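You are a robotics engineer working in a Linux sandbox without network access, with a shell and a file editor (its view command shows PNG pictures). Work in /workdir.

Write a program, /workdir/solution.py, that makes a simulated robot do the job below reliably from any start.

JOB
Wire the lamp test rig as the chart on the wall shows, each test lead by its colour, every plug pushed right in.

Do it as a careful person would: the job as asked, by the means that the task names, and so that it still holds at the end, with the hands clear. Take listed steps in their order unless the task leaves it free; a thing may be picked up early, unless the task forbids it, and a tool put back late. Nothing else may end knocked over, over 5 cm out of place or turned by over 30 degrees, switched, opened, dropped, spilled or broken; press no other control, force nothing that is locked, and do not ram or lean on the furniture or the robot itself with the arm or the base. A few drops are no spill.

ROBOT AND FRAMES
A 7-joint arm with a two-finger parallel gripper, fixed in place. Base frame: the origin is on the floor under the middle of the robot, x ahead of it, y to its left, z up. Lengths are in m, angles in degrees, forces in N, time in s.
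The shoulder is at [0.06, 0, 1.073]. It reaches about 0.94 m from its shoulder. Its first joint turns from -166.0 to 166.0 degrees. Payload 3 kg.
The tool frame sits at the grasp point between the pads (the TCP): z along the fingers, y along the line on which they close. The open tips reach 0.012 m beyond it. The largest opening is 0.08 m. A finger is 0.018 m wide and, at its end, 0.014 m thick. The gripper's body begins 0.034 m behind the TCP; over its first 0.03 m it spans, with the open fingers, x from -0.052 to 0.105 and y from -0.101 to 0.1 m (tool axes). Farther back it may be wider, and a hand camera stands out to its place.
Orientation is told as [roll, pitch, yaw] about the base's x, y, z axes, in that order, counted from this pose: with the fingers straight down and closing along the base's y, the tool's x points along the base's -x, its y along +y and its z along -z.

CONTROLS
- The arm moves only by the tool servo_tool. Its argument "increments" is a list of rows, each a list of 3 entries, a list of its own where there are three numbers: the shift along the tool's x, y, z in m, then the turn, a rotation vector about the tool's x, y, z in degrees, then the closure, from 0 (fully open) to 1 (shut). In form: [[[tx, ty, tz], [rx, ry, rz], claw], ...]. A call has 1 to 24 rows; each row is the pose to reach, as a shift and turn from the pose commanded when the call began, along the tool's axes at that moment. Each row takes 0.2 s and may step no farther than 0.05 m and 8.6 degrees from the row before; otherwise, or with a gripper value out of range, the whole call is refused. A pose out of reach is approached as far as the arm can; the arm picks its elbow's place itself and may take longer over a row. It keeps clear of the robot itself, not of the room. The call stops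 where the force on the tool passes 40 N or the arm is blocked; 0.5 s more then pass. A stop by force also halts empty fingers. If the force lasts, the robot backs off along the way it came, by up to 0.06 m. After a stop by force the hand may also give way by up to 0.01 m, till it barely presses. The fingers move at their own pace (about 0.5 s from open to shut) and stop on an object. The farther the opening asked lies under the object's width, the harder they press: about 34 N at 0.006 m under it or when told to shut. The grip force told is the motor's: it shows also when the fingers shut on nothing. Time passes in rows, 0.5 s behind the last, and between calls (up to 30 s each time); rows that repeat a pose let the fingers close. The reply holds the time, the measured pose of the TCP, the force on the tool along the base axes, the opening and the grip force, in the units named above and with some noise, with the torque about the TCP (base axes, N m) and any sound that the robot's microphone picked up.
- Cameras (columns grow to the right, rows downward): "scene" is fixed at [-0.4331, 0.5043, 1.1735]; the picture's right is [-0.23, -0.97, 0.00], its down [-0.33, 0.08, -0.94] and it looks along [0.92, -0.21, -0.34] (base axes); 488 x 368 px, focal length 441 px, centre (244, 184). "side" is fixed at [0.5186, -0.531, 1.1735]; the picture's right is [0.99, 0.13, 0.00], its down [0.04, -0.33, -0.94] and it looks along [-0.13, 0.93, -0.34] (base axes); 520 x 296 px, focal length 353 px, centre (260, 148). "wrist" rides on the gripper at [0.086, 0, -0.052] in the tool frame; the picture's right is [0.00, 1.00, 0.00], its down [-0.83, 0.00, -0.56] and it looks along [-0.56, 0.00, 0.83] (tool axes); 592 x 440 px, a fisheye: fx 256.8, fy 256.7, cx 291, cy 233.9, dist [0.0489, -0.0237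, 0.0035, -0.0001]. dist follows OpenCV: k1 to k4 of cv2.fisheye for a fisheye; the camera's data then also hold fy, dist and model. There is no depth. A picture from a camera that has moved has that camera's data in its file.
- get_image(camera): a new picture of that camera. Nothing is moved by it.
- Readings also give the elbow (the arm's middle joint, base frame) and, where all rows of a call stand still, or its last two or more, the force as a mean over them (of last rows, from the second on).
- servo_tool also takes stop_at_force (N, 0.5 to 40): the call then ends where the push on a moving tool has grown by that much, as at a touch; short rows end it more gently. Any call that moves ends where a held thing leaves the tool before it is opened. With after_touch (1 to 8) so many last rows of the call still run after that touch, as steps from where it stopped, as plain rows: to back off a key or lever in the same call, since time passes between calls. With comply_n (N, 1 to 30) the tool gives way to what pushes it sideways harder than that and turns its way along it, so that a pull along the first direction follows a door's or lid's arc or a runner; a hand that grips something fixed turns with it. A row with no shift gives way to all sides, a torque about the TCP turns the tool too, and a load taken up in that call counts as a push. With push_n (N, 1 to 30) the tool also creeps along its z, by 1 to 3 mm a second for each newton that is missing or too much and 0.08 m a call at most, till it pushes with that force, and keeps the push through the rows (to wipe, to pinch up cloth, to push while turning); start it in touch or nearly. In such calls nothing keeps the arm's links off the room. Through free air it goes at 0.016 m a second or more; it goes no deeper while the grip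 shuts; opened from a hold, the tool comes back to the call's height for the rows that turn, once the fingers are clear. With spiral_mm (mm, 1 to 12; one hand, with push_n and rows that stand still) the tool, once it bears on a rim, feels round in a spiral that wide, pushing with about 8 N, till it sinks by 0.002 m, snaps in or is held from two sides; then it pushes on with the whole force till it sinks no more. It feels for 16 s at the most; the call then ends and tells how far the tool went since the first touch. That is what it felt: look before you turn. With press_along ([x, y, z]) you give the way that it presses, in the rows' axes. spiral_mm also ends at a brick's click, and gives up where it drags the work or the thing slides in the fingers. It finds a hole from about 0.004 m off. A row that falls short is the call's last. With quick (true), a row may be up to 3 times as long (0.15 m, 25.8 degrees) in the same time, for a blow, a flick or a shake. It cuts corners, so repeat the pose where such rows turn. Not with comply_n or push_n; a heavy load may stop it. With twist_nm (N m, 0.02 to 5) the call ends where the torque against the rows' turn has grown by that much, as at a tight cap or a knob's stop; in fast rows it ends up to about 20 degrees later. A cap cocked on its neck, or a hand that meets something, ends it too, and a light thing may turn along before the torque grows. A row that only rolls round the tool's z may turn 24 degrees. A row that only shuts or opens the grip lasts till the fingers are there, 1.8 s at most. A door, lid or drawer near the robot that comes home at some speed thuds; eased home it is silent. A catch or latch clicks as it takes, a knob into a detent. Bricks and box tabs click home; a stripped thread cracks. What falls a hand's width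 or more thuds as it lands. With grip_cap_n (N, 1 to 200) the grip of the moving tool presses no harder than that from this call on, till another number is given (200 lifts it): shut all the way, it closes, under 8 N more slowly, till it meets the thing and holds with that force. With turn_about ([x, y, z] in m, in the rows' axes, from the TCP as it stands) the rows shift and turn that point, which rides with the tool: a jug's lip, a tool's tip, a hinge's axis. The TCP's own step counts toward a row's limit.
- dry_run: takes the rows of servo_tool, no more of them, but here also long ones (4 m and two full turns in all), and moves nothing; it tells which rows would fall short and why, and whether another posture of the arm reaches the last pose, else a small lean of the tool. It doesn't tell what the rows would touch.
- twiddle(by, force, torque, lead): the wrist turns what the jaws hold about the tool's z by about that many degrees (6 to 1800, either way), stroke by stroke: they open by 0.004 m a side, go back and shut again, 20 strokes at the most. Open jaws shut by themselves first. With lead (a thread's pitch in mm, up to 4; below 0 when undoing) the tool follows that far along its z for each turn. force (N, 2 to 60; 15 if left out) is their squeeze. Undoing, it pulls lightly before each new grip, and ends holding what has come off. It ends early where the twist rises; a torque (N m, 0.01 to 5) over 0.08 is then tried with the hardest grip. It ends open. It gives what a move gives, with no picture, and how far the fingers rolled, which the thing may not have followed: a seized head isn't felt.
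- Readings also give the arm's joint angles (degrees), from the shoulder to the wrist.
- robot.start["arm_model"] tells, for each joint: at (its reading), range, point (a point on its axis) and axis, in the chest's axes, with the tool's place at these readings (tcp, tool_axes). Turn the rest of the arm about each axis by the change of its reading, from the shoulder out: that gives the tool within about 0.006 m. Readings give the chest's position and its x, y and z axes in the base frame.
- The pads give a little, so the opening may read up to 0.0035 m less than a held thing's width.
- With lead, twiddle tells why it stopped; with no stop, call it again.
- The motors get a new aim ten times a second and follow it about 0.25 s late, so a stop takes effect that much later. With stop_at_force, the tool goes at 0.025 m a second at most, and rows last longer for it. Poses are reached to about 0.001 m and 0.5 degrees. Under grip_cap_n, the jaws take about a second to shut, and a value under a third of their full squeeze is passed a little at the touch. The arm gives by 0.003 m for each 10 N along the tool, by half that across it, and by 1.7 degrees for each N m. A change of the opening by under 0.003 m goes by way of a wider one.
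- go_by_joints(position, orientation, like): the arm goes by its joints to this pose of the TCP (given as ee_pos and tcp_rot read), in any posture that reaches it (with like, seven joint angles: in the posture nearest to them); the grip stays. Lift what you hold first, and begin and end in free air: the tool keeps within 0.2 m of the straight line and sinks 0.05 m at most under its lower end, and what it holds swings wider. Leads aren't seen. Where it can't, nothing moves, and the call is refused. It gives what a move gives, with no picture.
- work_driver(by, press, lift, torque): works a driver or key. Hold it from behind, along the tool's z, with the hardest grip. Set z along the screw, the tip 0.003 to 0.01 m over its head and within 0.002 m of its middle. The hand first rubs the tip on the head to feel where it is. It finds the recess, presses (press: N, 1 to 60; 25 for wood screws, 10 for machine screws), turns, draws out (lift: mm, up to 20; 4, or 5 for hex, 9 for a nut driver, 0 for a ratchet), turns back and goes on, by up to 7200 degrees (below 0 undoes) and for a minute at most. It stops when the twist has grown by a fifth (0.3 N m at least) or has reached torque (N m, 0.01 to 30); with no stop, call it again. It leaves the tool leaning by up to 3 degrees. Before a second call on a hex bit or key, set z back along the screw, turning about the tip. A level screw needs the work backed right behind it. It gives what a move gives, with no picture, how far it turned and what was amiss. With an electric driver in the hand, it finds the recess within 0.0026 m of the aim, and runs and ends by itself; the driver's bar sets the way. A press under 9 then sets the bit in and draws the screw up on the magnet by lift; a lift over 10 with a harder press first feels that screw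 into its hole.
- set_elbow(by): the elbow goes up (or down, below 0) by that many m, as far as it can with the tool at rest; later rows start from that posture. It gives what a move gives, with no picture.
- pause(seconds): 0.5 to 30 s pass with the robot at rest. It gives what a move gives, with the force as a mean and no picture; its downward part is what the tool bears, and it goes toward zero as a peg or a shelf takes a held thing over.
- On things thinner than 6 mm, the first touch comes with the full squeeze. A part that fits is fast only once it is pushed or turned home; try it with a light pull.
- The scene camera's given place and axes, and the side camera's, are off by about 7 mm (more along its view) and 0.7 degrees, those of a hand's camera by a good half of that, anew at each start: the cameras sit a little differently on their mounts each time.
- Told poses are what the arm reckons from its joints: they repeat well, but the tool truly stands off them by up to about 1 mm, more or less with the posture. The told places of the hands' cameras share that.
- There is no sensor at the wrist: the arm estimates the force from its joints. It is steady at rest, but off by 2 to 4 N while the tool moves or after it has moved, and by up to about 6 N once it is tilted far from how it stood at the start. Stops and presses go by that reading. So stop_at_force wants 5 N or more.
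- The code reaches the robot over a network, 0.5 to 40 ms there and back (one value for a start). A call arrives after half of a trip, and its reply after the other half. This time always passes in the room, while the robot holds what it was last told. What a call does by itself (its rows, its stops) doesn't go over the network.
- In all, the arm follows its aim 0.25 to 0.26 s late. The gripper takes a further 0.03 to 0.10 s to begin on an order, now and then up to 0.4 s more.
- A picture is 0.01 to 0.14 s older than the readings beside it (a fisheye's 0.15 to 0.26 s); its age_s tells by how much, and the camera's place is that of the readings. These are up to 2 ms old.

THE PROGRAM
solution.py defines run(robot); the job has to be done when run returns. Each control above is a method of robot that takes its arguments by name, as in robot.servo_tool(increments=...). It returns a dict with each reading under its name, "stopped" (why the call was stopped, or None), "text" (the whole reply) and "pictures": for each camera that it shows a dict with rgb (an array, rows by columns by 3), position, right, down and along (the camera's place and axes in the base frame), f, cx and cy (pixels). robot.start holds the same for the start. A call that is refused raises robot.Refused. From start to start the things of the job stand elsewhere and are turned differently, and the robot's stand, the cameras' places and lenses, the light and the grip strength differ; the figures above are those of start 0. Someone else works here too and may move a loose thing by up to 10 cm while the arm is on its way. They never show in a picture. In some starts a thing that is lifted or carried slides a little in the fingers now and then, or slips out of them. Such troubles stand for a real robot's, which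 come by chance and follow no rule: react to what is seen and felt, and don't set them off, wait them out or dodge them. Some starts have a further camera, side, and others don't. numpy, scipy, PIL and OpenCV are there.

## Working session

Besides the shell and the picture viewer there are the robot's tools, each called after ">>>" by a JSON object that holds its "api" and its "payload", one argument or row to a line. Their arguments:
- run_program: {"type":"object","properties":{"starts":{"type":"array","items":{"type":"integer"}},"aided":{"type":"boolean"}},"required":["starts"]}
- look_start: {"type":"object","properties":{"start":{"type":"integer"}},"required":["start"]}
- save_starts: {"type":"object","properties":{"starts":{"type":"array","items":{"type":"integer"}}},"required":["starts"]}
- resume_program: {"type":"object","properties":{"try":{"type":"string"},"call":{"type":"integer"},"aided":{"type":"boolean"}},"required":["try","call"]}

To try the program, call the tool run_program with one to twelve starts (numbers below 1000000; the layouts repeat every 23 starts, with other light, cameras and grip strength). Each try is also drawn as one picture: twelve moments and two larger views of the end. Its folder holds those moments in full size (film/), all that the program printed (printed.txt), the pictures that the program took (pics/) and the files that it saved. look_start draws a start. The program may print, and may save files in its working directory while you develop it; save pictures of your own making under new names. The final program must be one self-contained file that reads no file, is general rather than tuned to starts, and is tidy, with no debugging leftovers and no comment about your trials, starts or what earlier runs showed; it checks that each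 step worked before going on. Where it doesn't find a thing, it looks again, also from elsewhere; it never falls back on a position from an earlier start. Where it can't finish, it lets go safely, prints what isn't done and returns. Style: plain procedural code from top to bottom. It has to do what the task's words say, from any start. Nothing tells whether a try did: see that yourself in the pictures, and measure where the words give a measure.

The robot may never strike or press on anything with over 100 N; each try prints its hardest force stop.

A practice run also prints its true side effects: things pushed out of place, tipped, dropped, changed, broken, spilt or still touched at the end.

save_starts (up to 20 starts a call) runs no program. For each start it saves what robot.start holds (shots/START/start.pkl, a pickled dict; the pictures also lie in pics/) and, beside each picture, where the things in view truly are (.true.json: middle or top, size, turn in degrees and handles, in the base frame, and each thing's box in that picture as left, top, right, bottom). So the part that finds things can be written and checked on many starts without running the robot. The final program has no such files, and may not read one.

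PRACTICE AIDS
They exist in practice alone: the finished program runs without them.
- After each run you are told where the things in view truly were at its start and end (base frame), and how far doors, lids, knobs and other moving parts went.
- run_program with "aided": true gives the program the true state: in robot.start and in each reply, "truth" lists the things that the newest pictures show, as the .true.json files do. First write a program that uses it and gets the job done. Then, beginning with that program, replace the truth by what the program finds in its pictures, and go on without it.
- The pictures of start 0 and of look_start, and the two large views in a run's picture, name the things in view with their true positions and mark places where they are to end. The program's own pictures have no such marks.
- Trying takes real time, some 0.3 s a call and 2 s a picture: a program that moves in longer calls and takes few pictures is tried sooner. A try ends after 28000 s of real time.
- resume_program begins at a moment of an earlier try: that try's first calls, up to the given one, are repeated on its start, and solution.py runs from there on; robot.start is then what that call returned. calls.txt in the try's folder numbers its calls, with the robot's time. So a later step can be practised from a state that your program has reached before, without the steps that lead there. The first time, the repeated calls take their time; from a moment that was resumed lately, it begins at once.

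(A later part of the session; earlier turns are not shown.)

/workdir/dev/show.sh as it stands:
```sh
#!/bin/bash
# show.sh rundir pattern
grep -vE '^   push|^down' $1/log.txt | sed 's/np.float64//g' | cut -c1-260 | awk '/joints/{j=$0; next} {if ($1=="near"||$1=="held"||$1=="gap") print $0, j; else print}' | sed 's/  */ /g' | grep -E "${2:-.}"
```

```bash
cd /workdir && ls src && wc -l src/* solution.py && cat build.sh && ls runs | tail -15
```

```text
00_head.py
10_geom.py
20_move.py
25_clear.py
30_rig.py
33_chart.py
35_calib.py
40_plugs.py
50_survey.py
60_pick.py
70_insert.py
80_free.py
85_order.py
90_main.py
    46 src/00_head.py
    95 src/10_geom.py
    88 src/20_move.py
   101 src/25_clear.py
    65 src/30_rig.py
    38 src/33_chart.py
    27 src/35_calib.py
   238 src/40_plugs.py
    91 src/50_survey.py
   118 src/60_pick.py
   116 src/70_insert.py
    95 src/80_free.py
    39 src/85_order.py
   103 src/90_main.py
  1282 solution.py
  2542 total
#!/bin/bash
cd /workdir
if [ "$1" = final ]; then cat src/[0-9]*.py | grep -v '#DEBUG' > solution.py; else cat src/[0-9]*.py dev/debug.py $1 > solution.py; fi
python3 -c "import ast;ast.parse(open('/workdir/solution.py').read())"
016_start40
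016_start41
016_start42
016_start43
016_start44
017_start24
017_start30
017_start39
017_start41
017_start45
017_start46
017_start47
017_start49
017_start50
017_start64
```

```bash
cd /workdir && cat dev/sum.sh; dev/sum.sh runs/017_start24 runs/017_start47 runs/017_start46 2>&1 | head -150
```

```text
#!/bin/bash
for d in "$@"; do echo "-- $d"; /workdir/dev/show.sh $d '==|SHORT|STOP|^free|outcome|shut|held' | grep -v 'changed by as much.*0.01[34]\]' | cut -c1-110 | tr '\n' ';' | sed 's/;==/\n==/g' | grep -E 'lost|down|STOP|SHORT|none|hidden|held.*held|free' | sed 's/stopped in row [0-9]*: the force on the tool//g; s/ joints \[[^];]*\]\?//g; s/changed by as much as was aske\?/grew/g' | cut -c1-330; done
-- runs/017_start24
 SHORT [(0.035), (21.851)] [0.3702, 0.3055, 1.0043] [0.3, -21.8, 46.0] [134.9, -8.1, -84.7, 127.0, 163.6, -32.; SHORT [(0.035), (21.845)] [0.3703, 0.305, 1.004] [0.3, -21.8, 45.9] [134.9, -8.2, -84.7, 127.0, 163.5, -32.8,
== next yellow LAMP + 0.0 341.4;shut 0.0112 41.9 -0.0005;held yellow [ 1.3 -1.1 -1.2 -0. -0.3] 0.58 tilt 24.2;outcome home; SHORT [(0.069), (19.901)] [0.5258, 0.3127, 0.8534] [0.2, -19.9, 45.0] [55.4, 37.7, -35.7, 106.9, -124.8, -32.; SHORT [(0.068), (19.901)] [0.5255, 0.3127, 0.8546] [0.2, -19.9, 45.0] [55.6, 37.6, -35.9, 106.8
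== free black 0.04 None 409.1;free [ 0.219 -0.086 0.015] [ 0.263 -0.192 0.015] 0.032 0.0 0.47;shut 0.0012 41.7 -0.0
== free black 0.04 2.5 438.2;free [ 0.259 -0.189 0.015] [ 0.257 -0.24 0.015] 0.032 0.0 0.24;shut 0.0016 42.4 0.0001
-- runs/017_start47
== next blue LUX IN 0.16 187.3;shut 0.0112 26.3 -0.0002;held blue [-0. -0.3 6.3 -0. -0.3] 0.52 tilt 16.5;outcome down
== free black 0.04 None 397.8;free [ 0.219 -0.086 0.013] [ 0.263 -0.192 0.013] 0.032 0.0 0.47;shut 0.0022 26.1 0.0005
== free black 0.04 2.5 431.6;free [ 0.26 -0.188 0.013] [ 0.251 -0.234 0.013] 0.032 0.0 0.24;shut 0.0024 26.0 0.0004
== next black LAMP - 0.0 458.4;shut 0.0118 26.2 -0.0001;held black [ 0.8 0.9 -0.5 -0. -0.5] 0.62 tilt 23.6;outcome home; SHORT [(0.072), (20.102)] [0.489, 0.3499, 0.8517] [0.1, -20.1, 45.2] [67.4, 38.5, -43.1, 110.6, -118.3, -32.7; SHORT [(0.072), (20.102)] [0.489, 0.3499, 0.8516] [0.1, -20.1, 45.2] [67.4, 38.5, -43.1, 110.6, -1
-- runs/017_start46
 STOP  passed its limit at 40 N (the [ 0.31 -0.192 0.012]
== free red 0.53 None 451.1;free [ 0.002 -0.099 0.014] [ 0.041 -0.192 0.014] 0.062 0.0 0.49;shut 0.0026 26.0 0.0002
```

```bash
cd /workdir && cat src/00_head.py src/10_geom.py src/20_move.py src/25_clear.py src/30_rig.py
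```

```text
"""Wire the lamp test rig as the wall chart shows.

The hand camera finds the row of sockets, reads the chart and is calibrated on the sockets.
Each plug is then picked off the bench, measured in the fingers, pushed into its socket and checked.
"""
from functools import cache
from itertools import combinations, product
from types import SimpleNamespace

import cv2
import numpy as np
from scipy.optimize import least_squares
from scipy.spatial.transform import Rotation

UP = np.array([0.0, 0.0, 1.0])
FINGERS_DOWN = np.diag([-1.0, 1.0, -1.0])
COLOURS = ("red", "black", "yellow", "blue")

# The sockets from left to right: name, ring colour, distance along the row of instruments.
SOCKETS = [("SUPPLY +", "red", 0.0), ("SUPPLY -", "black", 0.060),
           ("METER A", "red", 0.163), ("METER V", "red", 0.215), ("METER COM", "black", 0.267),
           ("LAMP -", "black", 0.358), ("LAMP +", "red", 0.410), ("LAMP SENSOR", "blue", 0.462),
           ("LUX IN", "blue", 0.562), ("LUX OUT", "yellow", 0.618)]
ROW = np.array([s[2] for s in SOCKETS])
RING_RADIUS = 0.0095
SOCKET_HEIGHT = 0.048
WALL_DISTANCE = 0.17

# The instruments as boxes in the rig's frame: left, right, front, back, top.
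INSTRUMENTS = [(-0.042, 0.102, 0.0, 0.15, 0.125), (0.128, 0.302, 0.0, 0.15, 0.115),
               (0.323, 0.497, 0.0, 0.15, 0.100), (0.380, 0.440, 0.03, 0.15, 0.150),
               (0.528, 0.652, 0.0, 0.15, 0.115), (-1.0, 2.0, 0.15, 0.5, 2.0)]

BODY_LENGTH, BODY_RADIUS, PIN_LENGTH, BOOT_LENGTH = 0.032, 0.0065, 0.016, 0.011
CABLE_LENGTH, CABLE_WIDTH, HELD_OPENING = 0.32, 0.004, 0.0115

# The map of the bench top, in the rig's frame.
CELL = 0.001
MAP_ALONG = np.arange(-0.157, 0.817, CELL)
MAP_TOWARDS = np.arange(-0.276, 0.08, CELL)

TRAVEL_HEIGHT, HOVER_HEIGHT, REACH = 0.08, 0.065, 0.84
SNAG_FORCE = 12.0
OVERVIEWS = [(0.31, -0.13, 0.25), (0.08, -0.10, 0.20), (0.54, -0.10, 0.20), (0.31, -0.08, 0.19), (0.31, -0.22, 0.25)]


# ---------------------------------------------------------------- geometry and cameras

def unit(v):
    return v / np.linalg.norm(v, axis=-1, keepdims=True)


def level(heading):
    """The level direction with this heading (degrees)."""
    return np.array([np.cos(np.radians(heading)), np.sin(np.radians(heading)), 0.0])


def heading_of(v):
    return np.degrees(np.arctan2(v[1], v[0]))


def wrap(angle):
    return (angle + 180.0) % 360.0 - 180.0


def hand_axes(heading, tilt):
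    """Tool axes with the fingers leaning towards the heading and the camera trailing."""
    t = np.radians(tilt)
    z = np.sin(t) * level(heading) - np.cos(t) * UP
    x = -np.cos(t) * level(heading) - np.sin(t) * UP
    return np.column_stack([x, np.cross(z, x), z])


def make_view(picture, mount=np.zeros(6)):
    """A picture with its camera's pose, corrected by a shift and a turn on the camera's mount."""
    axes = np.column_stack([picture["right"], picture["down"], picture["along"]])
    return SimpleNamespace(
        picture=picture, rgb=picture["rgb"], dist=picture.get("dist"),
        focal=np.array([picture["f"], picture.get("fy", picture["f"])]),
        centre=np.array([picture["cx"], picture["cy"]]),
        origin=np.asarray(picture["position"]) + axes @ mount[:3],
        axes=axes @ Rotation.from_rotvec(mount[3:]).as_matrix())


def fisheye_gain(view, angle):
    return 1.0 + sum(k * angle ** (2 * i + 2) for i, k in enumerate(view.dist))


def project(view, points):
    q = (np.asarray(points) - view.origin) @ view.axes
    if view.dist is None:
        scale = 1.0 / np.maximum(q[..., 2], 1e-6)
    else:
        off_axis = np.maximum(np.hypot(q[..., 0], q[..., 1]), 1e-9)
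        angle = np.minimum(np.arctan2(off_axis, q[..., 2]), 1.6)
        scale = angle * fisheye_gain(view, angle) / off_axis
    return view.centre + view.focal * q[..., :2] * scale[..., None]


def rays(view, pixels):
    xy = (np.asarray(pixels, float) - view.centre) / view.focal
    radius = np.maximum(np.linalg.norm(xy, axis=-1, keepdims=True), 1e-9)
    angle = np.arctan(radius)
    if view.dist is not None:
        for _ in range(8):
            angle = radius / fisheye_gain(view, angle)
    return np.concatenate([xy / radius * np.sin(angle), np.cos(angle)], axis=-1) @ view.axes.T


def triangulate(sightings):
    """The point nearest to the rays of (view, pixel) pairs."""
    across = [np.eye(3) - np.outer(d, d) for d in (rays(v, px) for v, px in sightings)]
    return np.linalg.solve(sum(across), sum(m @ v.origin for m, (v, _) in zip(across, sightings)))


def sample(view, points, image=None):
    """The picture's values at an array (rows, columns, 3) of points in space."""
    px = project(view, points).astype(np.float32)
    image = view.rgb if image is None else image
    return cv2.remap(image.astype(np.float32), px[..., 0], px[..., 1], cv2.INTER_LINEAR)


def plane_grid(origin, across, down, columns, rows):
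    return origin + columns[None, :, None] * across + rows[:, None, None] * down


def colour_masks(rgb):
    """Which pixels are clearly red, yellow or blue."""
    r, g, b = np.moveaxis(rgb.astype(np.float32) + 4.0, -1, 0)
    return {"red": (r > 1.55 * g) & (r > 1.55 * b) & (g - b < 0.3 * (r - b)) & (r > 50),
            "yellow": (g > 1.65 * b) & (g > 0.72 * r) & (g < 1.15 * r) & (r > 70),
            "blue": (b > 1.45 * r) & (b > 1.15 * g) & (b > 50)}


def blobs(mask, smallest, largest=np.inf):
    """Centres of the patches of a mask, the biggest first."""
    _, _, stats, centres = cv2.connectedComponentsWithStats(mask.astype(np.uint8))
    order = 1 + np.argsort(-stats[1:, cv2.CC_STAT_AREA])
    return [centres[k] for k in order if smallest <= stats[k, cv2.CC_STAT_AREA] <= largest]


# ---------------------------------------------------------------- moving

def tcp(job):
    return np.array(job.reading["ee_pos"])


def tool_axes(job):
    return Rotation.from_euler("xyz", job.reading["tcp_rot"], degrees=True).as_matrix() @ FINGERS_DOWN


def force(job):
    return np.array(job.reading["contact_force"])


def servo(job, rows, **options):
    job.reading = job.robot.servo_tool(increments=rows, **options)
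    if job.reading["stopped"]: log('   STOP', job.reading["stopped"][:70], to_rig(job, tcp(job)).round(3) if hasattr(job, 'corner') else tcp(job))  #DEBUG
    return not job.reading["stopped"]


def row_towards(job, position, axes):
    """The shift and turn, in the tool's axes, from where the tool is to a pose."""
    now = tool_axes(job)
    return now.T @ (position - tcp(job)), Rotation.from_matrix(now.T @ axes).as_rotvec(degrees=True)


def is_at(job, position, axes, distance=0.004, angle=3.0):
    shift, turn = row_towards(job, position, axes)
    return np.linalg.norm(shift) < distance and np.linalg.norm(turn) < angle


def move(job, position, axes=None, step=0.03, rest=0, **options):
    """Go in a straight line; False if the arm was stopped or can't get there."""
    axes = tool_axes(job) if axes is None else axes
    for _ in range(8):
        start = tcp(job), tool_axes(job)
        shift, turn = row_towards(job, position, axes)
        count = max(1, int(np.ceil(max(np.linalg.norm(shift) / step, np.linalg.norm(turn) / 6.0))))
        parts = np.minimum(np.arange(1, count + rest + 1) / count, 1.0)[:24]
        if not servo(job, [[list(shift * s), list(turn * s), job.claw] for s in parts], **options):
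            return False
        if is_at(job, position, axes):
            return True
        if parts[-1] == 1.0: log('   SHORT', [round(np.linalg.norm(e), 3) for e in row_towards(job, position, axes)], job.reading['ee_pos'], job.reading['tcp_rot'], job.reading['joint angles'], [l[:120] for l in job.reading['text'].split('\n') if 'reach' in l])  #DEBUG
        if is_at(job, *start):
            break
    return False


def settle(job, position, axes, tolerance=0.0003):
    """Take out what is left of the error after a move."""
    for _ in range(3):
        if not is_at(job, position, axes, tolerance, 0.5):
            move(job, position, axes, step=0.01, rest=1)


def straighten_arm(job):
    """Put the elbow back up and a flipped wrist back over, so that the joints have room again. Needs free air."""
    before = job.reading["joint angles"]  #DEBUG
    if abs(job.reading["joint angles"][2]) > 15.0:
        job.reading = job.robot.set_elbow(by=0.4)
    joints, azimuth = job.reading["joint angles"], heading_of(tcp(job))
    if abs(joints[4]) > 90.0 or abs(joints[2]) > 60.0:
        like = [azimuth, 0.0, 0.0, joints[3], 0.0, 50.0, azimuth - job.heading]
        try:
            job.reading = job.robot.go_by_joints(position=job.reading["ee_pos"], orientation=job.reading["tcp_rot"], like=like)
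        except job.robot.Refused as refusal:
            print("The arm keeps its posture:", refusal)
    log('   POSTURE', *(np.round(j).astype(int) for j in (before, joints, job.reading['joint angles'])), job.reading['time_s'])  #DEBUG


def aim_opening(job, opening):
    """Set the opening that the fingers take during the next move."""
    job.claw = float(np.clip(1.0 - opening / 0.08, 0.0, 1.0))


def set_opening(job, opening):
    aim_opening(job, opening)
    servo(job, [[[0, 0, 0], [0, 0, 0], job.claw]] * 2)


def look(job):
    """A picture from the hand camera, once the arm has come to rest."""
    job.reading = job.robot.pause(seconds=0.9)
    log('   joints', np.round(job.reading['joint angles']).astype(int))  #DEBUG
    return make_view(job.robot.get_image(camera="wrist")["pictures"]["wrist"], job.mount)


def to_rig(job, points):
    """Points as (along the row, towards the panels, above the bench), from the foot of the first socket."""
    return (points - job.corner) @ job.frame


def from_rig(job, along, towards, height):
    return job.corner + job.frame @ np.array([along, towards, height])


def box_surface(low, high, spacing=0.008):
    ticks = [np.linspace(a, b, int((b - a) / spacing) + 2) for a, b in zip(low, high)]
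    points = np.stack(np.meshgrid(*ticks), axis=-1).reshape(-1, 3)
    return points[np.any(np.isclose(points, low) | np.isclose(points, high), axis=1)]


# The hand in the tool's frame: its body, the block on its leading side, one finger and the camera.
HAND = np.vstack([box_surface((-0.021, -0.103, -0.06), (0.021, 0.103, -0.034)),
                  box_surface((-0.03, -0.1, -0.13), (0.03, 0.1, -0.06), 0.016),
                  box_surface((-0.052, -0.022, -0.087), (-0.03, 0.022, -0.045))])
FINGER = np.vstack([box_surface((-0.009, 0.0, -0.008), (0.009, 0.014, 0.012)),
                    box_surface((-0.01, 0.004, -0.034), (0.01, 0.026, -0.008))])
CAMERA, CAMERA_RADIUS = np.array([0.086, 0.0, -0.052]), 0.02


def clearance(job, position, axes, opening, skip=None):
    """The least distance from the hand at this pose to the instruments and the plugs in them."""
    finger = FINGER + (0.0, 0.5 * opening, 0.0)
    points = to_rig(job, position + np.vstack([HAND, finger, finger * (1, -1, 1), CAMERA]) @ axes.T)
    boxes = np.array(INSTRUMENTS + [(ROW[k] - BODY_RADIUS, ROW[k] + BODY_RADIUS, -0.06, 0.0, SOCKET_HEIGHT + BODY_RADIUS)
                                    for k in job.plugged if k != skip])
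    low = np.column_stack([boxes[:, 0], boxes[:, 2], np.full(len(boxes), -1.0)])
    outside = np.maximum(low[:, None] - points, points - boxes[:, None, [1, 3, 4]])
    distance = np.linalg.norm(np.maximum(outside, 0.0), axis=2) + np.minimum(outside.max(axis=2), 0.0)
    distance[:, -1] -= CAMERA_RADIUS
    return distance.min()


def line_clearance(job, start, end):
    """The least clearance on the straight way between two (position, axes) poses."""
    turn = Rotation.from_matrix(start[1].T @ end[1]).as_rotvec()
    opening = max(job.reading["opening"], 0.08 * (1.0 - job.claw))
    return min(clearance(job, start[0] + s * (end[0] - start[0]), start[1] @ Rotation.from_rotvec(s * turn).as_matrix(), opening)
               for s in np.linspace(0.08, 0.92, 12))


def travel(job, position, axes, **options):
    """Go to a pose above the leads, swinging out from the panels where the straight way is too close."""
    start, end = (tcp(job), tool_axes(job)), (position, axes)
    for out in np.arange(0.0, 0.13, 0.03):
        shift = -out * job.frame[:, 1]
        way = (start[0] + shift, start[1]), (end[0] + shift, end[1])
        if line_clearance(job, *way) > 0.012:
            break
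    if out > 0 and not (move(job, *way[0], **options) and move(job, *way[1], **options)):
        return False
    return move(job, position, axes, **options)


def descend(job, position, axes, slow=0.003):
    """Go straight down, the last part very slowly; False if something was touched on the way."""
    return (move(job, position + slow * UP, axes, step=0.004, stop_at_force=10.0)
            and move(job, position, axes, step=0.0008, rest=1, stop_at_force=8.0))


def rise(job, **options):
    """Go up to where the fingers pass over the leads, and back from the panels."""
    along, towards, height = to_rig(job, tcp(job))
    back = 0.02 if towards > -0.04 else 0.0
    return height > TRAVEL_HEIGHT - 0.004 or move(job, from_rig(job, along, towards - back, TRAVEL_HEIGHT + back), step=0.015, **options)


def let_go(job):
    """Open the fingers a little, rise clear, then open wide so that no cable stays between them."""
    set_opening(job, min(max(0.024, job.reading["opening"] + 0.008), 0.08))
    if not rise(job, stop_at_force=SNAG_FORCE):
        set_opening(job, 0.06 if clearance(job, tcp(job), tool_axes(job), 0.06) > 0.0 else 0.035)
        rise(job)
    aim_opening(job, 0.06)


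def go_high(job, number=0):
    """Go to one of the places high above the bench, with the fingers pointing down and the arm in an easy posture."""
    position, axes = from_rig(job, *OVERVIEWS[number % len(OVERVIEWS)]), hand_axes(job.heading, 0.0)
    if not travel(job, position, axes, step=0.04):
        travel(job, position, hand_axes(job.heading, 25.0), step=0.04)
    if to_rig(job, tcp(job))[2] > 0.17:
        straighten_arm(job)
    if not is_at(job, position, axes):
        travel(job, position, axes, step=0.04)


def look_down(job, along, towards):
    """A picture from straight above a place on the bench, or as near to that as the hand can get."""
    position, axes = from_rig(job, along, min(towards + CAMERA[0], -0.01), 0.175), hand_axes(job.heading, 0.0)
    position[:2] *= min(1.0, REACH / np.linalg.norm(position[:2]))
    if not travel(job, position, axes):
        go_high(job)
        travel(job, position, axes)
    return look(job)


# ---------------------------------------------------------------- finding the rig

def meter_pixel(view):
    """The middle of the orange meter in a picture, or None."""
    hue, sat, val = cv2.split(cv2.cvtColor(cv2.GaussianBlur(view.rgb, (0, 0), 0.8), cv2.COLOR_RGB2HSV))
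    orange = ((hue >= 7) & (hue <= 19) & (sat > 120) & (val > 60)).astype(np.uint8)
    found = blobs(cv2.morphologyEx(orange, cv2.MORPH_OPEN, np.ones((3, 3), np.uint8)), 150)
    return found[0] if found else None


def match_socket_row(view):
    """Socket positions and the heading into the panels, from the ring colours in one picture."""
    masks = colour_masks(cv2.GaussianBlur(view.rgb, (0, 0), 0.6))
    spots = {c: np.array(blobs(m, 8, 400)).reshape(-1, 2) for c, m in masks.items()}
    coloured = [k for k, s in enumerate(SOCKETS) if s[1] in spots and len(spots[s[1]])]
    best, best_score = None, 4.0
    for i, j in combinations(coloured, 2):
        if ROW[j] - ROW[i] < 0.25:
            continue
        for a in rays(view, spots[SOCKETS[i][1]]):
            for b in rays(view, spots[SOCKETS[j][1]]):
                if max(a[2], b[2]) > -0.1:
                    continue
                span = a / a[2] - b / b[2]
                drop = (ROW[j] - ROW[i]) / max(np.linalg.norm(span), 1e-6)
                if not 0.05 < drop < 0.6 or np.cross(span, a)[2] <= 0:
                    continue
                row = view.origin - drop * a / a[2] + np.outer(ROW - ROW[i], unit(span))
                px = project(view, row)
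                miss = np.array([np.linalg.norm(spots[SOCKETS[k][1]] - px[k], axis=1).min() for k in coloured])
                score = np.sum(1.0 / (1.0 + (miss / 3.0) ** 2))
                if score > best_score:
                    best, best_score = (row, heading_of(span) + 90.0), score
    return best


def measure_ring(view, centre, heading, search=0.004):
    """The pixel at the middle of the socket ring expected about `centre`, or None."""
    right = level(heading - 90.0)
    px_size = np.linalg.norm(centre - view.origin) / view.focal[0]
    angles = np.linspace(0.0, 2.0 * np.pi, 48, endpoint=False)
    circle = np.column_stack([np.cos(angles), np.sin(angles)])
    spokes = circle @ np.array([right, UP])
    steps = np.arange(-search, search + 1e-6, 0.001)
    middles = plane_grid(centre, right, UP, steps, steps).reshape(-1, 1, 3)
    darkest = view.rgb.min(axis=2)
    inner, outer = (sample(view, middles + r * spokes, darkest) for r in (0.0072, 0.0122))
    centre = middles[np.argmax(np.percentile(outer - inner, 25, axis=1) + np.mean(outer - inner, axis=1)), 0]
    radii = RING_RADIUS + np.linspace(-1.0, 1.0, 25) * np.clip(2.5 * px_size, 0.002, 0.0035)
    for _ in range(3):
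        profile = sample(view, centre + spokes[:, None] * radii[None, :, None], darkest)
        low, high = profile[:, :3].mean(axis=1), profile[:, -3:].mean(axis=1)
        good = (high > 1.35 * low + 6.0) & (high < 1.3 * np.median(high))
        if good.sum() < 38:
            return None
        inside = np.clip((high[:, None] - profile) / np.maximum(high - low, 1.0)[:, None], 0.0, 1.0)
        edge = radii[0] + inside.mean(axis=1) * (radii[-1] - radii[0])
        terms = np.column_stack([circle, np.ones(48), np.cos(2 * angles)])
        fit = np.linalg.lstsq(terms[good], edge[good], rcond=None)[0]
        centre = centre + fit[0] * right + fit[1] * UP
    if np.std((terms @ fit - edge)[good]) > 0.3 * px_size + 0.0001 or abs(fit[2] - RING_RADIUS) > 0.0015:
        return None
    return project(view, centre)
```

```bash
cd /workdir && cat src/33_chart.py src/35_calib.py src/40_plugs.py
```

```text
def read_chart(view, sockets, heading):
    """The two socket numbers that the chart joins with each colour, or None if it can't be read."""
    wall = sockets.mean(axis=0) + WALL_DISTANCE * level(heading)
    cells = plane_grid(wall, level(heading - 90.0), -UP, np.arange(-0.45, 0.45, 0.001), np.arange(-0.55, -0.1, 0.001))
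    rgb = sample(view, cells)
    light = np.log(rgb.mean(axis=2) + 20.0)
    angles = np.linspace(0.0, 2.0 * np.pi, 16, endpoint=False)

    def around(radius):
        shifts = [np.float32([[1, 0, radius * np.cos(a)], [0, 1, radius * np.sin(a)]]) for a in angles]
        return np.array([cv2.warpAffine(light, m, light.shape[::-1], borderMode=cv2.BORDER_REPLICATE) for m in shifts])

    best = None
    for radius in (6.0, 7.0, 8.0, 9.5):
        rim = np.sort(np.minimum(light, around(radius + 5.0)) - around(radius), axis=0)
        ringness = np.minimum(rim[4], np.sort(light - around(radius), axis=0)[1])
        band = cv2.dilate(ringness, np.ones((9, 1), np.uint8))
        peaks = np.where(band >= cv2.dilate(band, np.ones((1, 31), np.uint8)), band, 0.0)
        strength = np.sort(peaks, axis=1)[:, -len(SOCKETS):]
        row = np.argmax(strength.sum(axis=1) + 10.0 * strength[:, 0])
        if best is None or strength[row].sum() > best[0].sum():
            columns = np.sort(np.argsort(peaks[row])[-len(SOCKETS):])
            rows = [row - 4 + np.argmax(ringness[max(row - 4, 0):row + 5, c]) for c in columns]
            best = strength[row], radius, columns, rows
    strength, radius, columns, rows = best
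    between_boxes = np.sort(np.argsort(np.diff(columns))[-3:])
    if strength[0] < 0.02 or list(between_boxes) != list(np.flatnonzero(np.diff(ROW) > 0.07)):
        return None
    wiring = {colour: [] for colour in COLOURS}
    for k, (column, row) in enumerate(zip(columns, rows)):
        below = rgb[int(row + 3.8 * radius):int(row + 5.5 * radius), max(column - 14, 0):column + 15].mean(axis=0)
        ink = below / below[np.argmax(below.sum(axis=1))]
        r, g, b = ink[np.argmin(ink.min(axis=1))]
        if min(r, g, b) < 0.78:
            wiring["blue" if b > 1.25 * r else "red" if r > 1.4 * g else "yellow" if g > 1.22 * b else "black"].append(k)
    return wiring if all(len(ends) == 2 for ends in wiring.values()) else None


def sight_rings(view, sockets, heading, search=0.004):
    """(picture, socket number, pixel) for each ring that a view shows well."""
    seen = []
    for k, centre in enumerate(sockets):
        sight = unit(centre - view.origin)
        if sight @ level(heading) > 0.5 and sight @ view.axes[:, 2] > 0.55:
            pixel = measure_ring(view, centre, heading, search)
            if pixel is not None:
                seen.append((view.picture, k, pixel))
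    return seen


def fit_rig(sightings, first, heading, mount):
    """The sockets, their heading and the camera's mount that best explain the ring sightings."""
    pictures = list({id(p): p for p, _, _ in sightings}.values())
    groups = [([k for p, k, _ in sightings if p is q], [px for p, _, px in sightings if p is q]) for q in pictures]

    def misses(x):
        sockets = x[:3] + np.outer(ROW, level(x[3] - 90.0))
        off = [(project(make_view(p, x[4:]), sockets[ks]) - px).ravel() for p, (ks, px) in zip(pictures, groups)]
        return np.concatenate(off + [x[4:7] / 0.01, x[7:] / 0.02])

    fit = least_squares(misses, np.r_[first, heading, mount], loss="soft_l1", f_scale=0.5, x_scale="jac")
    x = fit.x
    return x[:3] + np.outer(ROW, level(x[3] - 90.0)), x[3], x[4:], np.sqrt(np.mean(fit.fun ** 2))


# ---------------------------------------------------------------- seeing plugs

def colour_map(job, rgb, colour):
    """About 1 more on a lead of this colour than on the bench or a panel beside it."""
    r, g, b = np.moveaxis((cv2.GaussianBlur(rgb.astype(np.float32), (0, 0), 0.6) + 6.0) / job.bench_rgb, -1, 0)
    if colour == "black":
        return -np.log(np.maximum(np.maximum(r, g), b)) / 0.6
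    strong, weak, floor, span = {"red": (r, np.maximum(g, b), 0.06, 0.36),
                                 "yellow": (g, b, 0.05, 0.27),
                                 "blue": (b, r, 0.17, 0.3)}[colour]
    return np.clip(((strong - weak) / (strong + weak) - floor) / span, 0.0, 1.0)


def outline(view, fronts, axes, length, radii, side_count, arc_count):
    """Pixels round the outlines of many cones, given their front centres and axes, and outward normals."""
    towards = view.origin - fronts
    ahead = np.sum(towards * axes, axis=1, keepdims=True)
    across = towards - ahead * axes
    e1 = unit(across)
    e2 = np.cross(axes, e1)
    graze = np.arccos(np.minimum(np.mean(radii) / np.linalg.norm(across, axis=1, keepdims=True), 0.999))
    side = (np.arange(side_count) + 0.5) / side_count
    arc = (np.arange(arc_count) + 0.5) / max(arc_count, 1)
    front_arc = -graze + arc * np.where(ahead > 0, 2 * graze - 2 * np.pi, 2 * graze)
    rear_arc = graze + arc * np.where(ahead < -length, 2 * np.pi - 2 * graze, -2 * graze)
    pieces = [(np.zeros(arc_count), front_arc), (side, graze + 0 * side),
              (np.ones(arc_count), rear_arc), (side[::-1], -graze + 0 * side)]
    middle = project(view, fronts - 0.5 * length * axes)[:, None]
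    pixels, normals = [], []
    for back, angle in pieces:
        if len(back):
            spokes = np.cos(angle)[..., None] * e1[:, None] + np.sin(angle)[..., None] * e2[:, None]
            px = project(view, fronts[:, None] - (back * length)[:, None] * axes[:, None]
                         + np.interp(back, (0, 1), radii)[:, None] * spokes)
            normal = unit(np.gradient(px, axis=1)[..., ::-1] * (1.0, -1.0) + 1e-9)
            pixels.append(px)
            normals.append(normal * np.sign(np.sum(normal * (px - middle), axis=2, keepdims=True)))
    return np.concatenate(pixels, axis=1), np.concatenate(normals, axis=1)


def read(image, pixels):
    px = pixels.astype(np.float32)
    return cv2.remap(image.astype(np.float32), px[..., 0], px[..., 1], cv2.INTER_LINEAR, borderMode=cv2.BORDER_REPLICATE)


def contrast(image, pixels, normals, reach):
    return np.clip(read(image, pixels - reach * normals) - read(image, pixels + reach * normals), -0.5, 1.0)


def plug_fit(view, image, fronts, axes, reach):
    """How well plugs at these poses match the edges in a colour map: up to 1."""
    body = outline(view, fronts, axes, BODY_LENGTH, (BODY_RADIUS, BODY_RADIUS), 8, 7)
    boot = outline(view, fronts - BODY_LENGTH * axes, axes, BOOT_LENGTH, (0.0042, 0.0026), 3, 0)
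    return 0.85 * contrast(image, *body, reach).mean(axis=1) + 0.15 * contrast(image, *boot, reach).mean(axis=1)


def best_of(score, start, spread, rounds=6, count=300):
    """Maximise a function of many parameter rows at once by sampling ever closer round the best."""
    noise = np.random.default_rng(0).standard_normal((rounds, count, len(start)))
    best, spread = np.array(start, float), np.array(spread, float)
    for k in range(rounds):
        tries = best + noise[k] * spread
        tries[0] = best
        top = tries[np.argsort(-score(tries))[:count // 15]]
        best, spread = top[:4].mean(axis=0), 0.8 * top.std(axis=0) + 0.2 * spread
    return best, float(score(best[None])[0])


def directions(headings, pitches):
    h, p = np.radians(headings), np.radians(pitches)
    return np.stack([np.cos(h) * np.cos(p), np.sin(h) * np.cos(p), np.sin(p) + 0 * h], axis=-1)


def fit_lying_plug(job, view, image, colour, middle):
    """The plug that lies on the bench with its body near `middle`, and how well it fits."""
    px_size = np.linalg.norm(middle - view.origin) / view.focal[0]

    def score(x, reach):
        axes = directions(x[:, 2], 0.0)
        middles = np.column_stack([x[:, :2], np.full(len(x), job.bench + BODY_RADIUS)])
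        return plug_fit(view, image, middles + 0.5 * BODY_LENGTH * axes, axes, reach)

    coarse = max(1.5, 0.003 / px_size)
    grid = np.array([[*(middle + s * level(h))[:2], h] for h in range(0, 180, 10) for s in np.arange(-3, 4) * 0.003])
    rough = grid[np.argmax(score(grid, coarse) + score(grid + (0, 0, 180), coarse))]
    rough, _ = best_of(lambda x: score(x, coarse), rough, (0.003, 0.003, 8.0), 3, 150)
    plugs = []
    for turn in (0.0, 180.0):
        x, fit = best_of(lambda x: score(x, 1.8), rough + (0, 0, turn), (0.002, 0.002, 4.0), 5, 150)
        centre, axis = np.array([x[0], x[1], job.bench + BODY_RADIUS]), level(x[2])
        reach = np.array([0.020, 0.023, 0.026, 0.036, 0.040])
        ends = [sample(view, plane_grid(centre, np.cross(UP, axis), way * axis, np.arange(-4, 5) * 0.001, reach), image)
                for way in (-1.0, 1.0)]
        tail = np.clip(ends[0].max(axis=1) - ends[1].max(axis=1), -1.0, 1.0).mean()
        plugs.append(SimpleNamespace(colour=colour, centre=centre, heading=wrap(x[2]), fit=fit, rank=fit + 0.3 * tail))
    return max(plugs, key=lambda p: p.rank)


def bench_cells(job, height):
    return plane_grid(from_rig(job, 0.0, 0.0, height), job.frame[:, 0], job.frame[:, 1], MAP_ALONG, MAP_TOWARDS)


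def bench_map(job, view):
    """The bench from above: where it is in sight, and where each colour of lead lies."""
    cells = bench_cells(job, 0.005)
    px = project(view, cells)
    height, width = view.rgb.shape[:2]
    seen = (px.min(axis=2) > 1) & (px[..., 0] < width - 2) & (px[..., 1] < height - 2)
    seen &= read(cv2.erode(view.rgb.max(axis=2), np.ones((5, 5), np.uint8)), px) > 8
    seen &= (px[..., 1] < view.centre[1] + 0.27 * view.focal[1]) | (np.abs(px[..., 0] - view.centre[0]) > 0.6 * view.focal[0])
    along, towards, _ = to_rig(job, view.origin)
    passing = along + (MAP_ALONG - along) * towards / np.minimum(towards - MAP_TOWARDS[:, None], -0.001)
    seen &= (MAP_TOWARDS[:, None] < -0.004) | (np.maximum(passing, MAP_ALONG) < -0.07) | (np.minimum(passing, MAP_ALONG) > 0.68)
    maps = {c: colour_map(job, view.rgb, c) for c in COLOURS}
    leads = {c: read(maps[c], px) for c in COLOURS}
    darker = cv2.morphologyEx(leads["black"], cv2.MORPH_TOPHAT, np.ones((25, 25), np.uint8))
    leads["black"] = np.clip(darker - 0.3, 0.0, 1.0)
    leads = {c: leads[c] * seen for c in COLOURS}
    return SimpleNamespace(view=view, cells=cells, seen=seen, maps=maps, leads=leads, any_lead=np.max(list(leads.values()), axis=0))


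def map_cell(job, points):
    return (to_rig(job, points)[..., :2] - (MAP_ALONG[0], MAP_TOWARDS[0])) / CELL


def map_value(job, layer, points):
    """A layer of the bench map at an array (rows, columns, 3) of points."""
    return read(layer, map_cell(job, points))


def free_room(bench, taken):
    """For each cell of the map, the distance to the nearest one that is taken or out of sight."""
    return cv2.distanceTransform(((taken == 0) & bench.seen).astype(np.uint8), cv2.DIST_L2, 3) * CELL


def find_plugs(job, bench, colour, near=None):
    """The plugs of a colour that lie on the bench, or only those near a point, the clearest first."""
    density = cv2.GaussianBlur(bench.leads[colour], (0, 0), 0.0045 / CELL)
    if near is not None:
        density *= np.linalg.norm(bench.cells - near, axis=2) < 0.035
    plugs = []
    for _ in range(6):
        row, column = np.unravel_index(np.argmax(density), density.shape)
        if density[row, column] < 0.3:
            break
        cv2.circle(density, (int(column), int(row)), int(0.016 / CELL), 0.0, -1)
        plug = fit_lying_plug(job, bench.view, bench.maps[colour], colour, bench.cells[row, column])
        if plug.fit > (0.42 if near is None else 0.0) and map_value(job, bench.seen, plug.centre[None, None]) > 0.5:
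            plugs.append(plug)
    plugs.sort(key=lambda p: -p.rank)
    return [p for k, p in enumerate(plugs) if not any(overlap(p, q) for q in plugs[:k])]


def overlap(a, b):
    """Whether two fits are of the same plug."""
    apart = a.centre - b.centre
    return abs(apart @ level(b.heading)) < 0.03 and abs(apart @ level(b.heading + 90.0)) < 0.009


def trace_cable(job, bench, plug, steps=30):
    """Points every 5 mm along a plug's cable, each with the heading back towards the plug."""
    point, heading = plug.centre - (0.5 * BODY_LENGTH + BOOT_LENGTH) * level(plug.heading), plug.heading
    layer = cv2.GaussianBlur(bench.leads[plug.colour], (0, 0), 1.0)
    turns, ahead = np.arange(-30.0, 31.0, 3.0), np.arange(0.004, 0.019, 0.002)
    trace = [(point, heading)]
    for _ in range(steps):
        fan = point - directions(heading + turns, 0.0)[:, None] * ahead[None, :, None]
        found = map_value(job, layer, fan).mean(axis=1) - 0.002 * np.abs(turns)
        if found.max() < 0.12:
            break
        heading += turns[np.argmax(found)]
        point = point - 0.005 * level(heading)
        trace.append((point, heading))
    return trace


def rim_contrast(view, image, centres, axes, angles, reach):
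    """The mean step in an image across plug rims, at these angles (degrees) from their tops."""
    sideways = unit(np.cross(axes, UP))[:, None]
    spokes = np.cos(np.radians(angles))[:, None] * np.cross(sideways, axes[:, None]) + np.sin(np.radians(angles))[:, None] * sideways
    px = project(view, centres[:, None] + BODY_RADIUS * spokes)
    return contrast(image, px, unit(px - project(view, centres)[:, None]), reach).mean(axis=1)


def measure_held_plug(job, view, colour, guess):
    """The front centre and axis, in the tool's frame, of the plug in the fingers; None if it isn't there."""
    origin, axes = tcp(job), tool_axes(job)
    light = cv2.GaussianBlur(view.rgb.astype(np.float32), (0, 0), 0.6) + 6.0
    between_fingers = plane_grid(origin, axes[:, 1], axes[:, 2], np.linspace(-0.003, 0.003, 5), np.linspace(-0.01, -0.004, 7))
    relative = light / np.percentile(sample(view, between_fingers, light), 70, axis=(0, 1))
    unlike = 1.0 - relative.min(axis=2) / np.maximum(relative.max(axis=2), 1.0)
    coloured = unlike if colour == "black" else colour_map(job, view.rgb, colour)
    shade = -np.log(light.mean(axis=2))
    top, bottom = np.linspace(-55.0, 55.0, 12), np.linspace(110.0, 250.0, 16)
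    pivot = (guess.front - 0.024 * guess.axis) * (1, 0, 1)
    above = np.cross((0.0, -1.0, 0.0), guess.axis)
    spread = np.array([0.001, 0.002, 6.0, 0.001, 1.5])

    def poses(x):
        pointing = directions(180.0 - x[:, 4], tilt_of(guess) - x[:, 2])
        pivots = pivot + np.outer(x[:, 0], guess.axis) + np.outer(x[:, 1], above) + np.outer(x[:, 3], (0, 1, 0))
        return pivots + 0.024 * pointing, pointing

    def score(x, against_panel, reach):
        fronts, pointing = (p @ axes.T for p in poses(x))
        rears = origin + fronts - BODY_LENGTH * pointing
        return (0.45 * rim_contrast(view, against_panel, origin + fronts, pointing, top, reach)
                + 0.3 * rim_contrast(view, coloured, rears, pointing, bottom, reach)
                + 0.25 * rim_contrast(view, shade, rears, pointing, top, reach) - 0.006 * np.sum((x / spread) ** 2, axis=1))

    x, _ = best_of(lambda x: score(x, np.clip(5.0 * unlike - 0.2, 0.0, 1.0), 3.0), np.zeros(5), 1.3 * spread, 5, 900)
    x, fit = best_of(lambda x: score(x, 2.5 * np.minimum(unlike, 0.4), 1.8), x, 0.2 * spread, 7, 450)
    fronts, pointing = poses(x[None])
    log('held', colour, (x * (1000, 1000, 1, 1000, 1)).round(1), round(fit, 2), 'tilt', round(tilt_of(SimpleNamespace(axis=pointing[0])), 1))  #DEBUG
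    keep('held', view, colour, origin, axes, guess, fronts[0], pointing[0], truth_of(job))  #DEBUG
    return SimpleNamespace(front=fronts[0], axis=pointing[0]) if fit > 0.2 else None


def tilt_of(held):
    """The hand's tilt that makes the held plug level."""
    return np.degrees(np.arctan2(held.axis[2], -held.axis[0]))


def measure_gap(job, view, k, colour):
    """How far the plug in a socket stands out, from its rear shoulder as seen from above; None if it isn't there."""
    back, aside = np.arange(0.0, 0.06, 0.00025), np.arange(-21, 22) * 0.0005
    patch = sample(view, plane_grid(job.sockets[k], job.frame[:, 0], -job.frame[:, 1], aside, back), colour_map(job, view.rgb, colour))
    core, flank, beside = (patch[:, np.abs(np.abs(aside) - middle) < 0.0011].mean(axis=1) for middle in (0.002, 0.0055, 0.0095))
    full_width = np.clip((flank - beside) / np.maximum(core - beside, 0.25), 0.0, 1.0)
    step = np.convolve(full_width, np.repeat([-1.0, 1.0], 16), "same") / 16
    shoulder = np.argmax(np.where(np.abs(back - BODY_LENGTH - 0.005) < 0.011, step, -2.0))
    gap = back[shoulder] - BODY_LENGTH
    body = np.percentile((core - beside)[(back > gap + 0.006) & (back < gap + 0.03)], 20)
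    log('gap', k, colour, round(gap * 1000, 1), round(step[shoulder], 2), round(body, 2))  #DEBUG
    keep('gap', view, k, colour, gap, truth_of(job))  #DEBUG
    return gap if step[shoulder] > 0.2 and body > 0.25 else None
```

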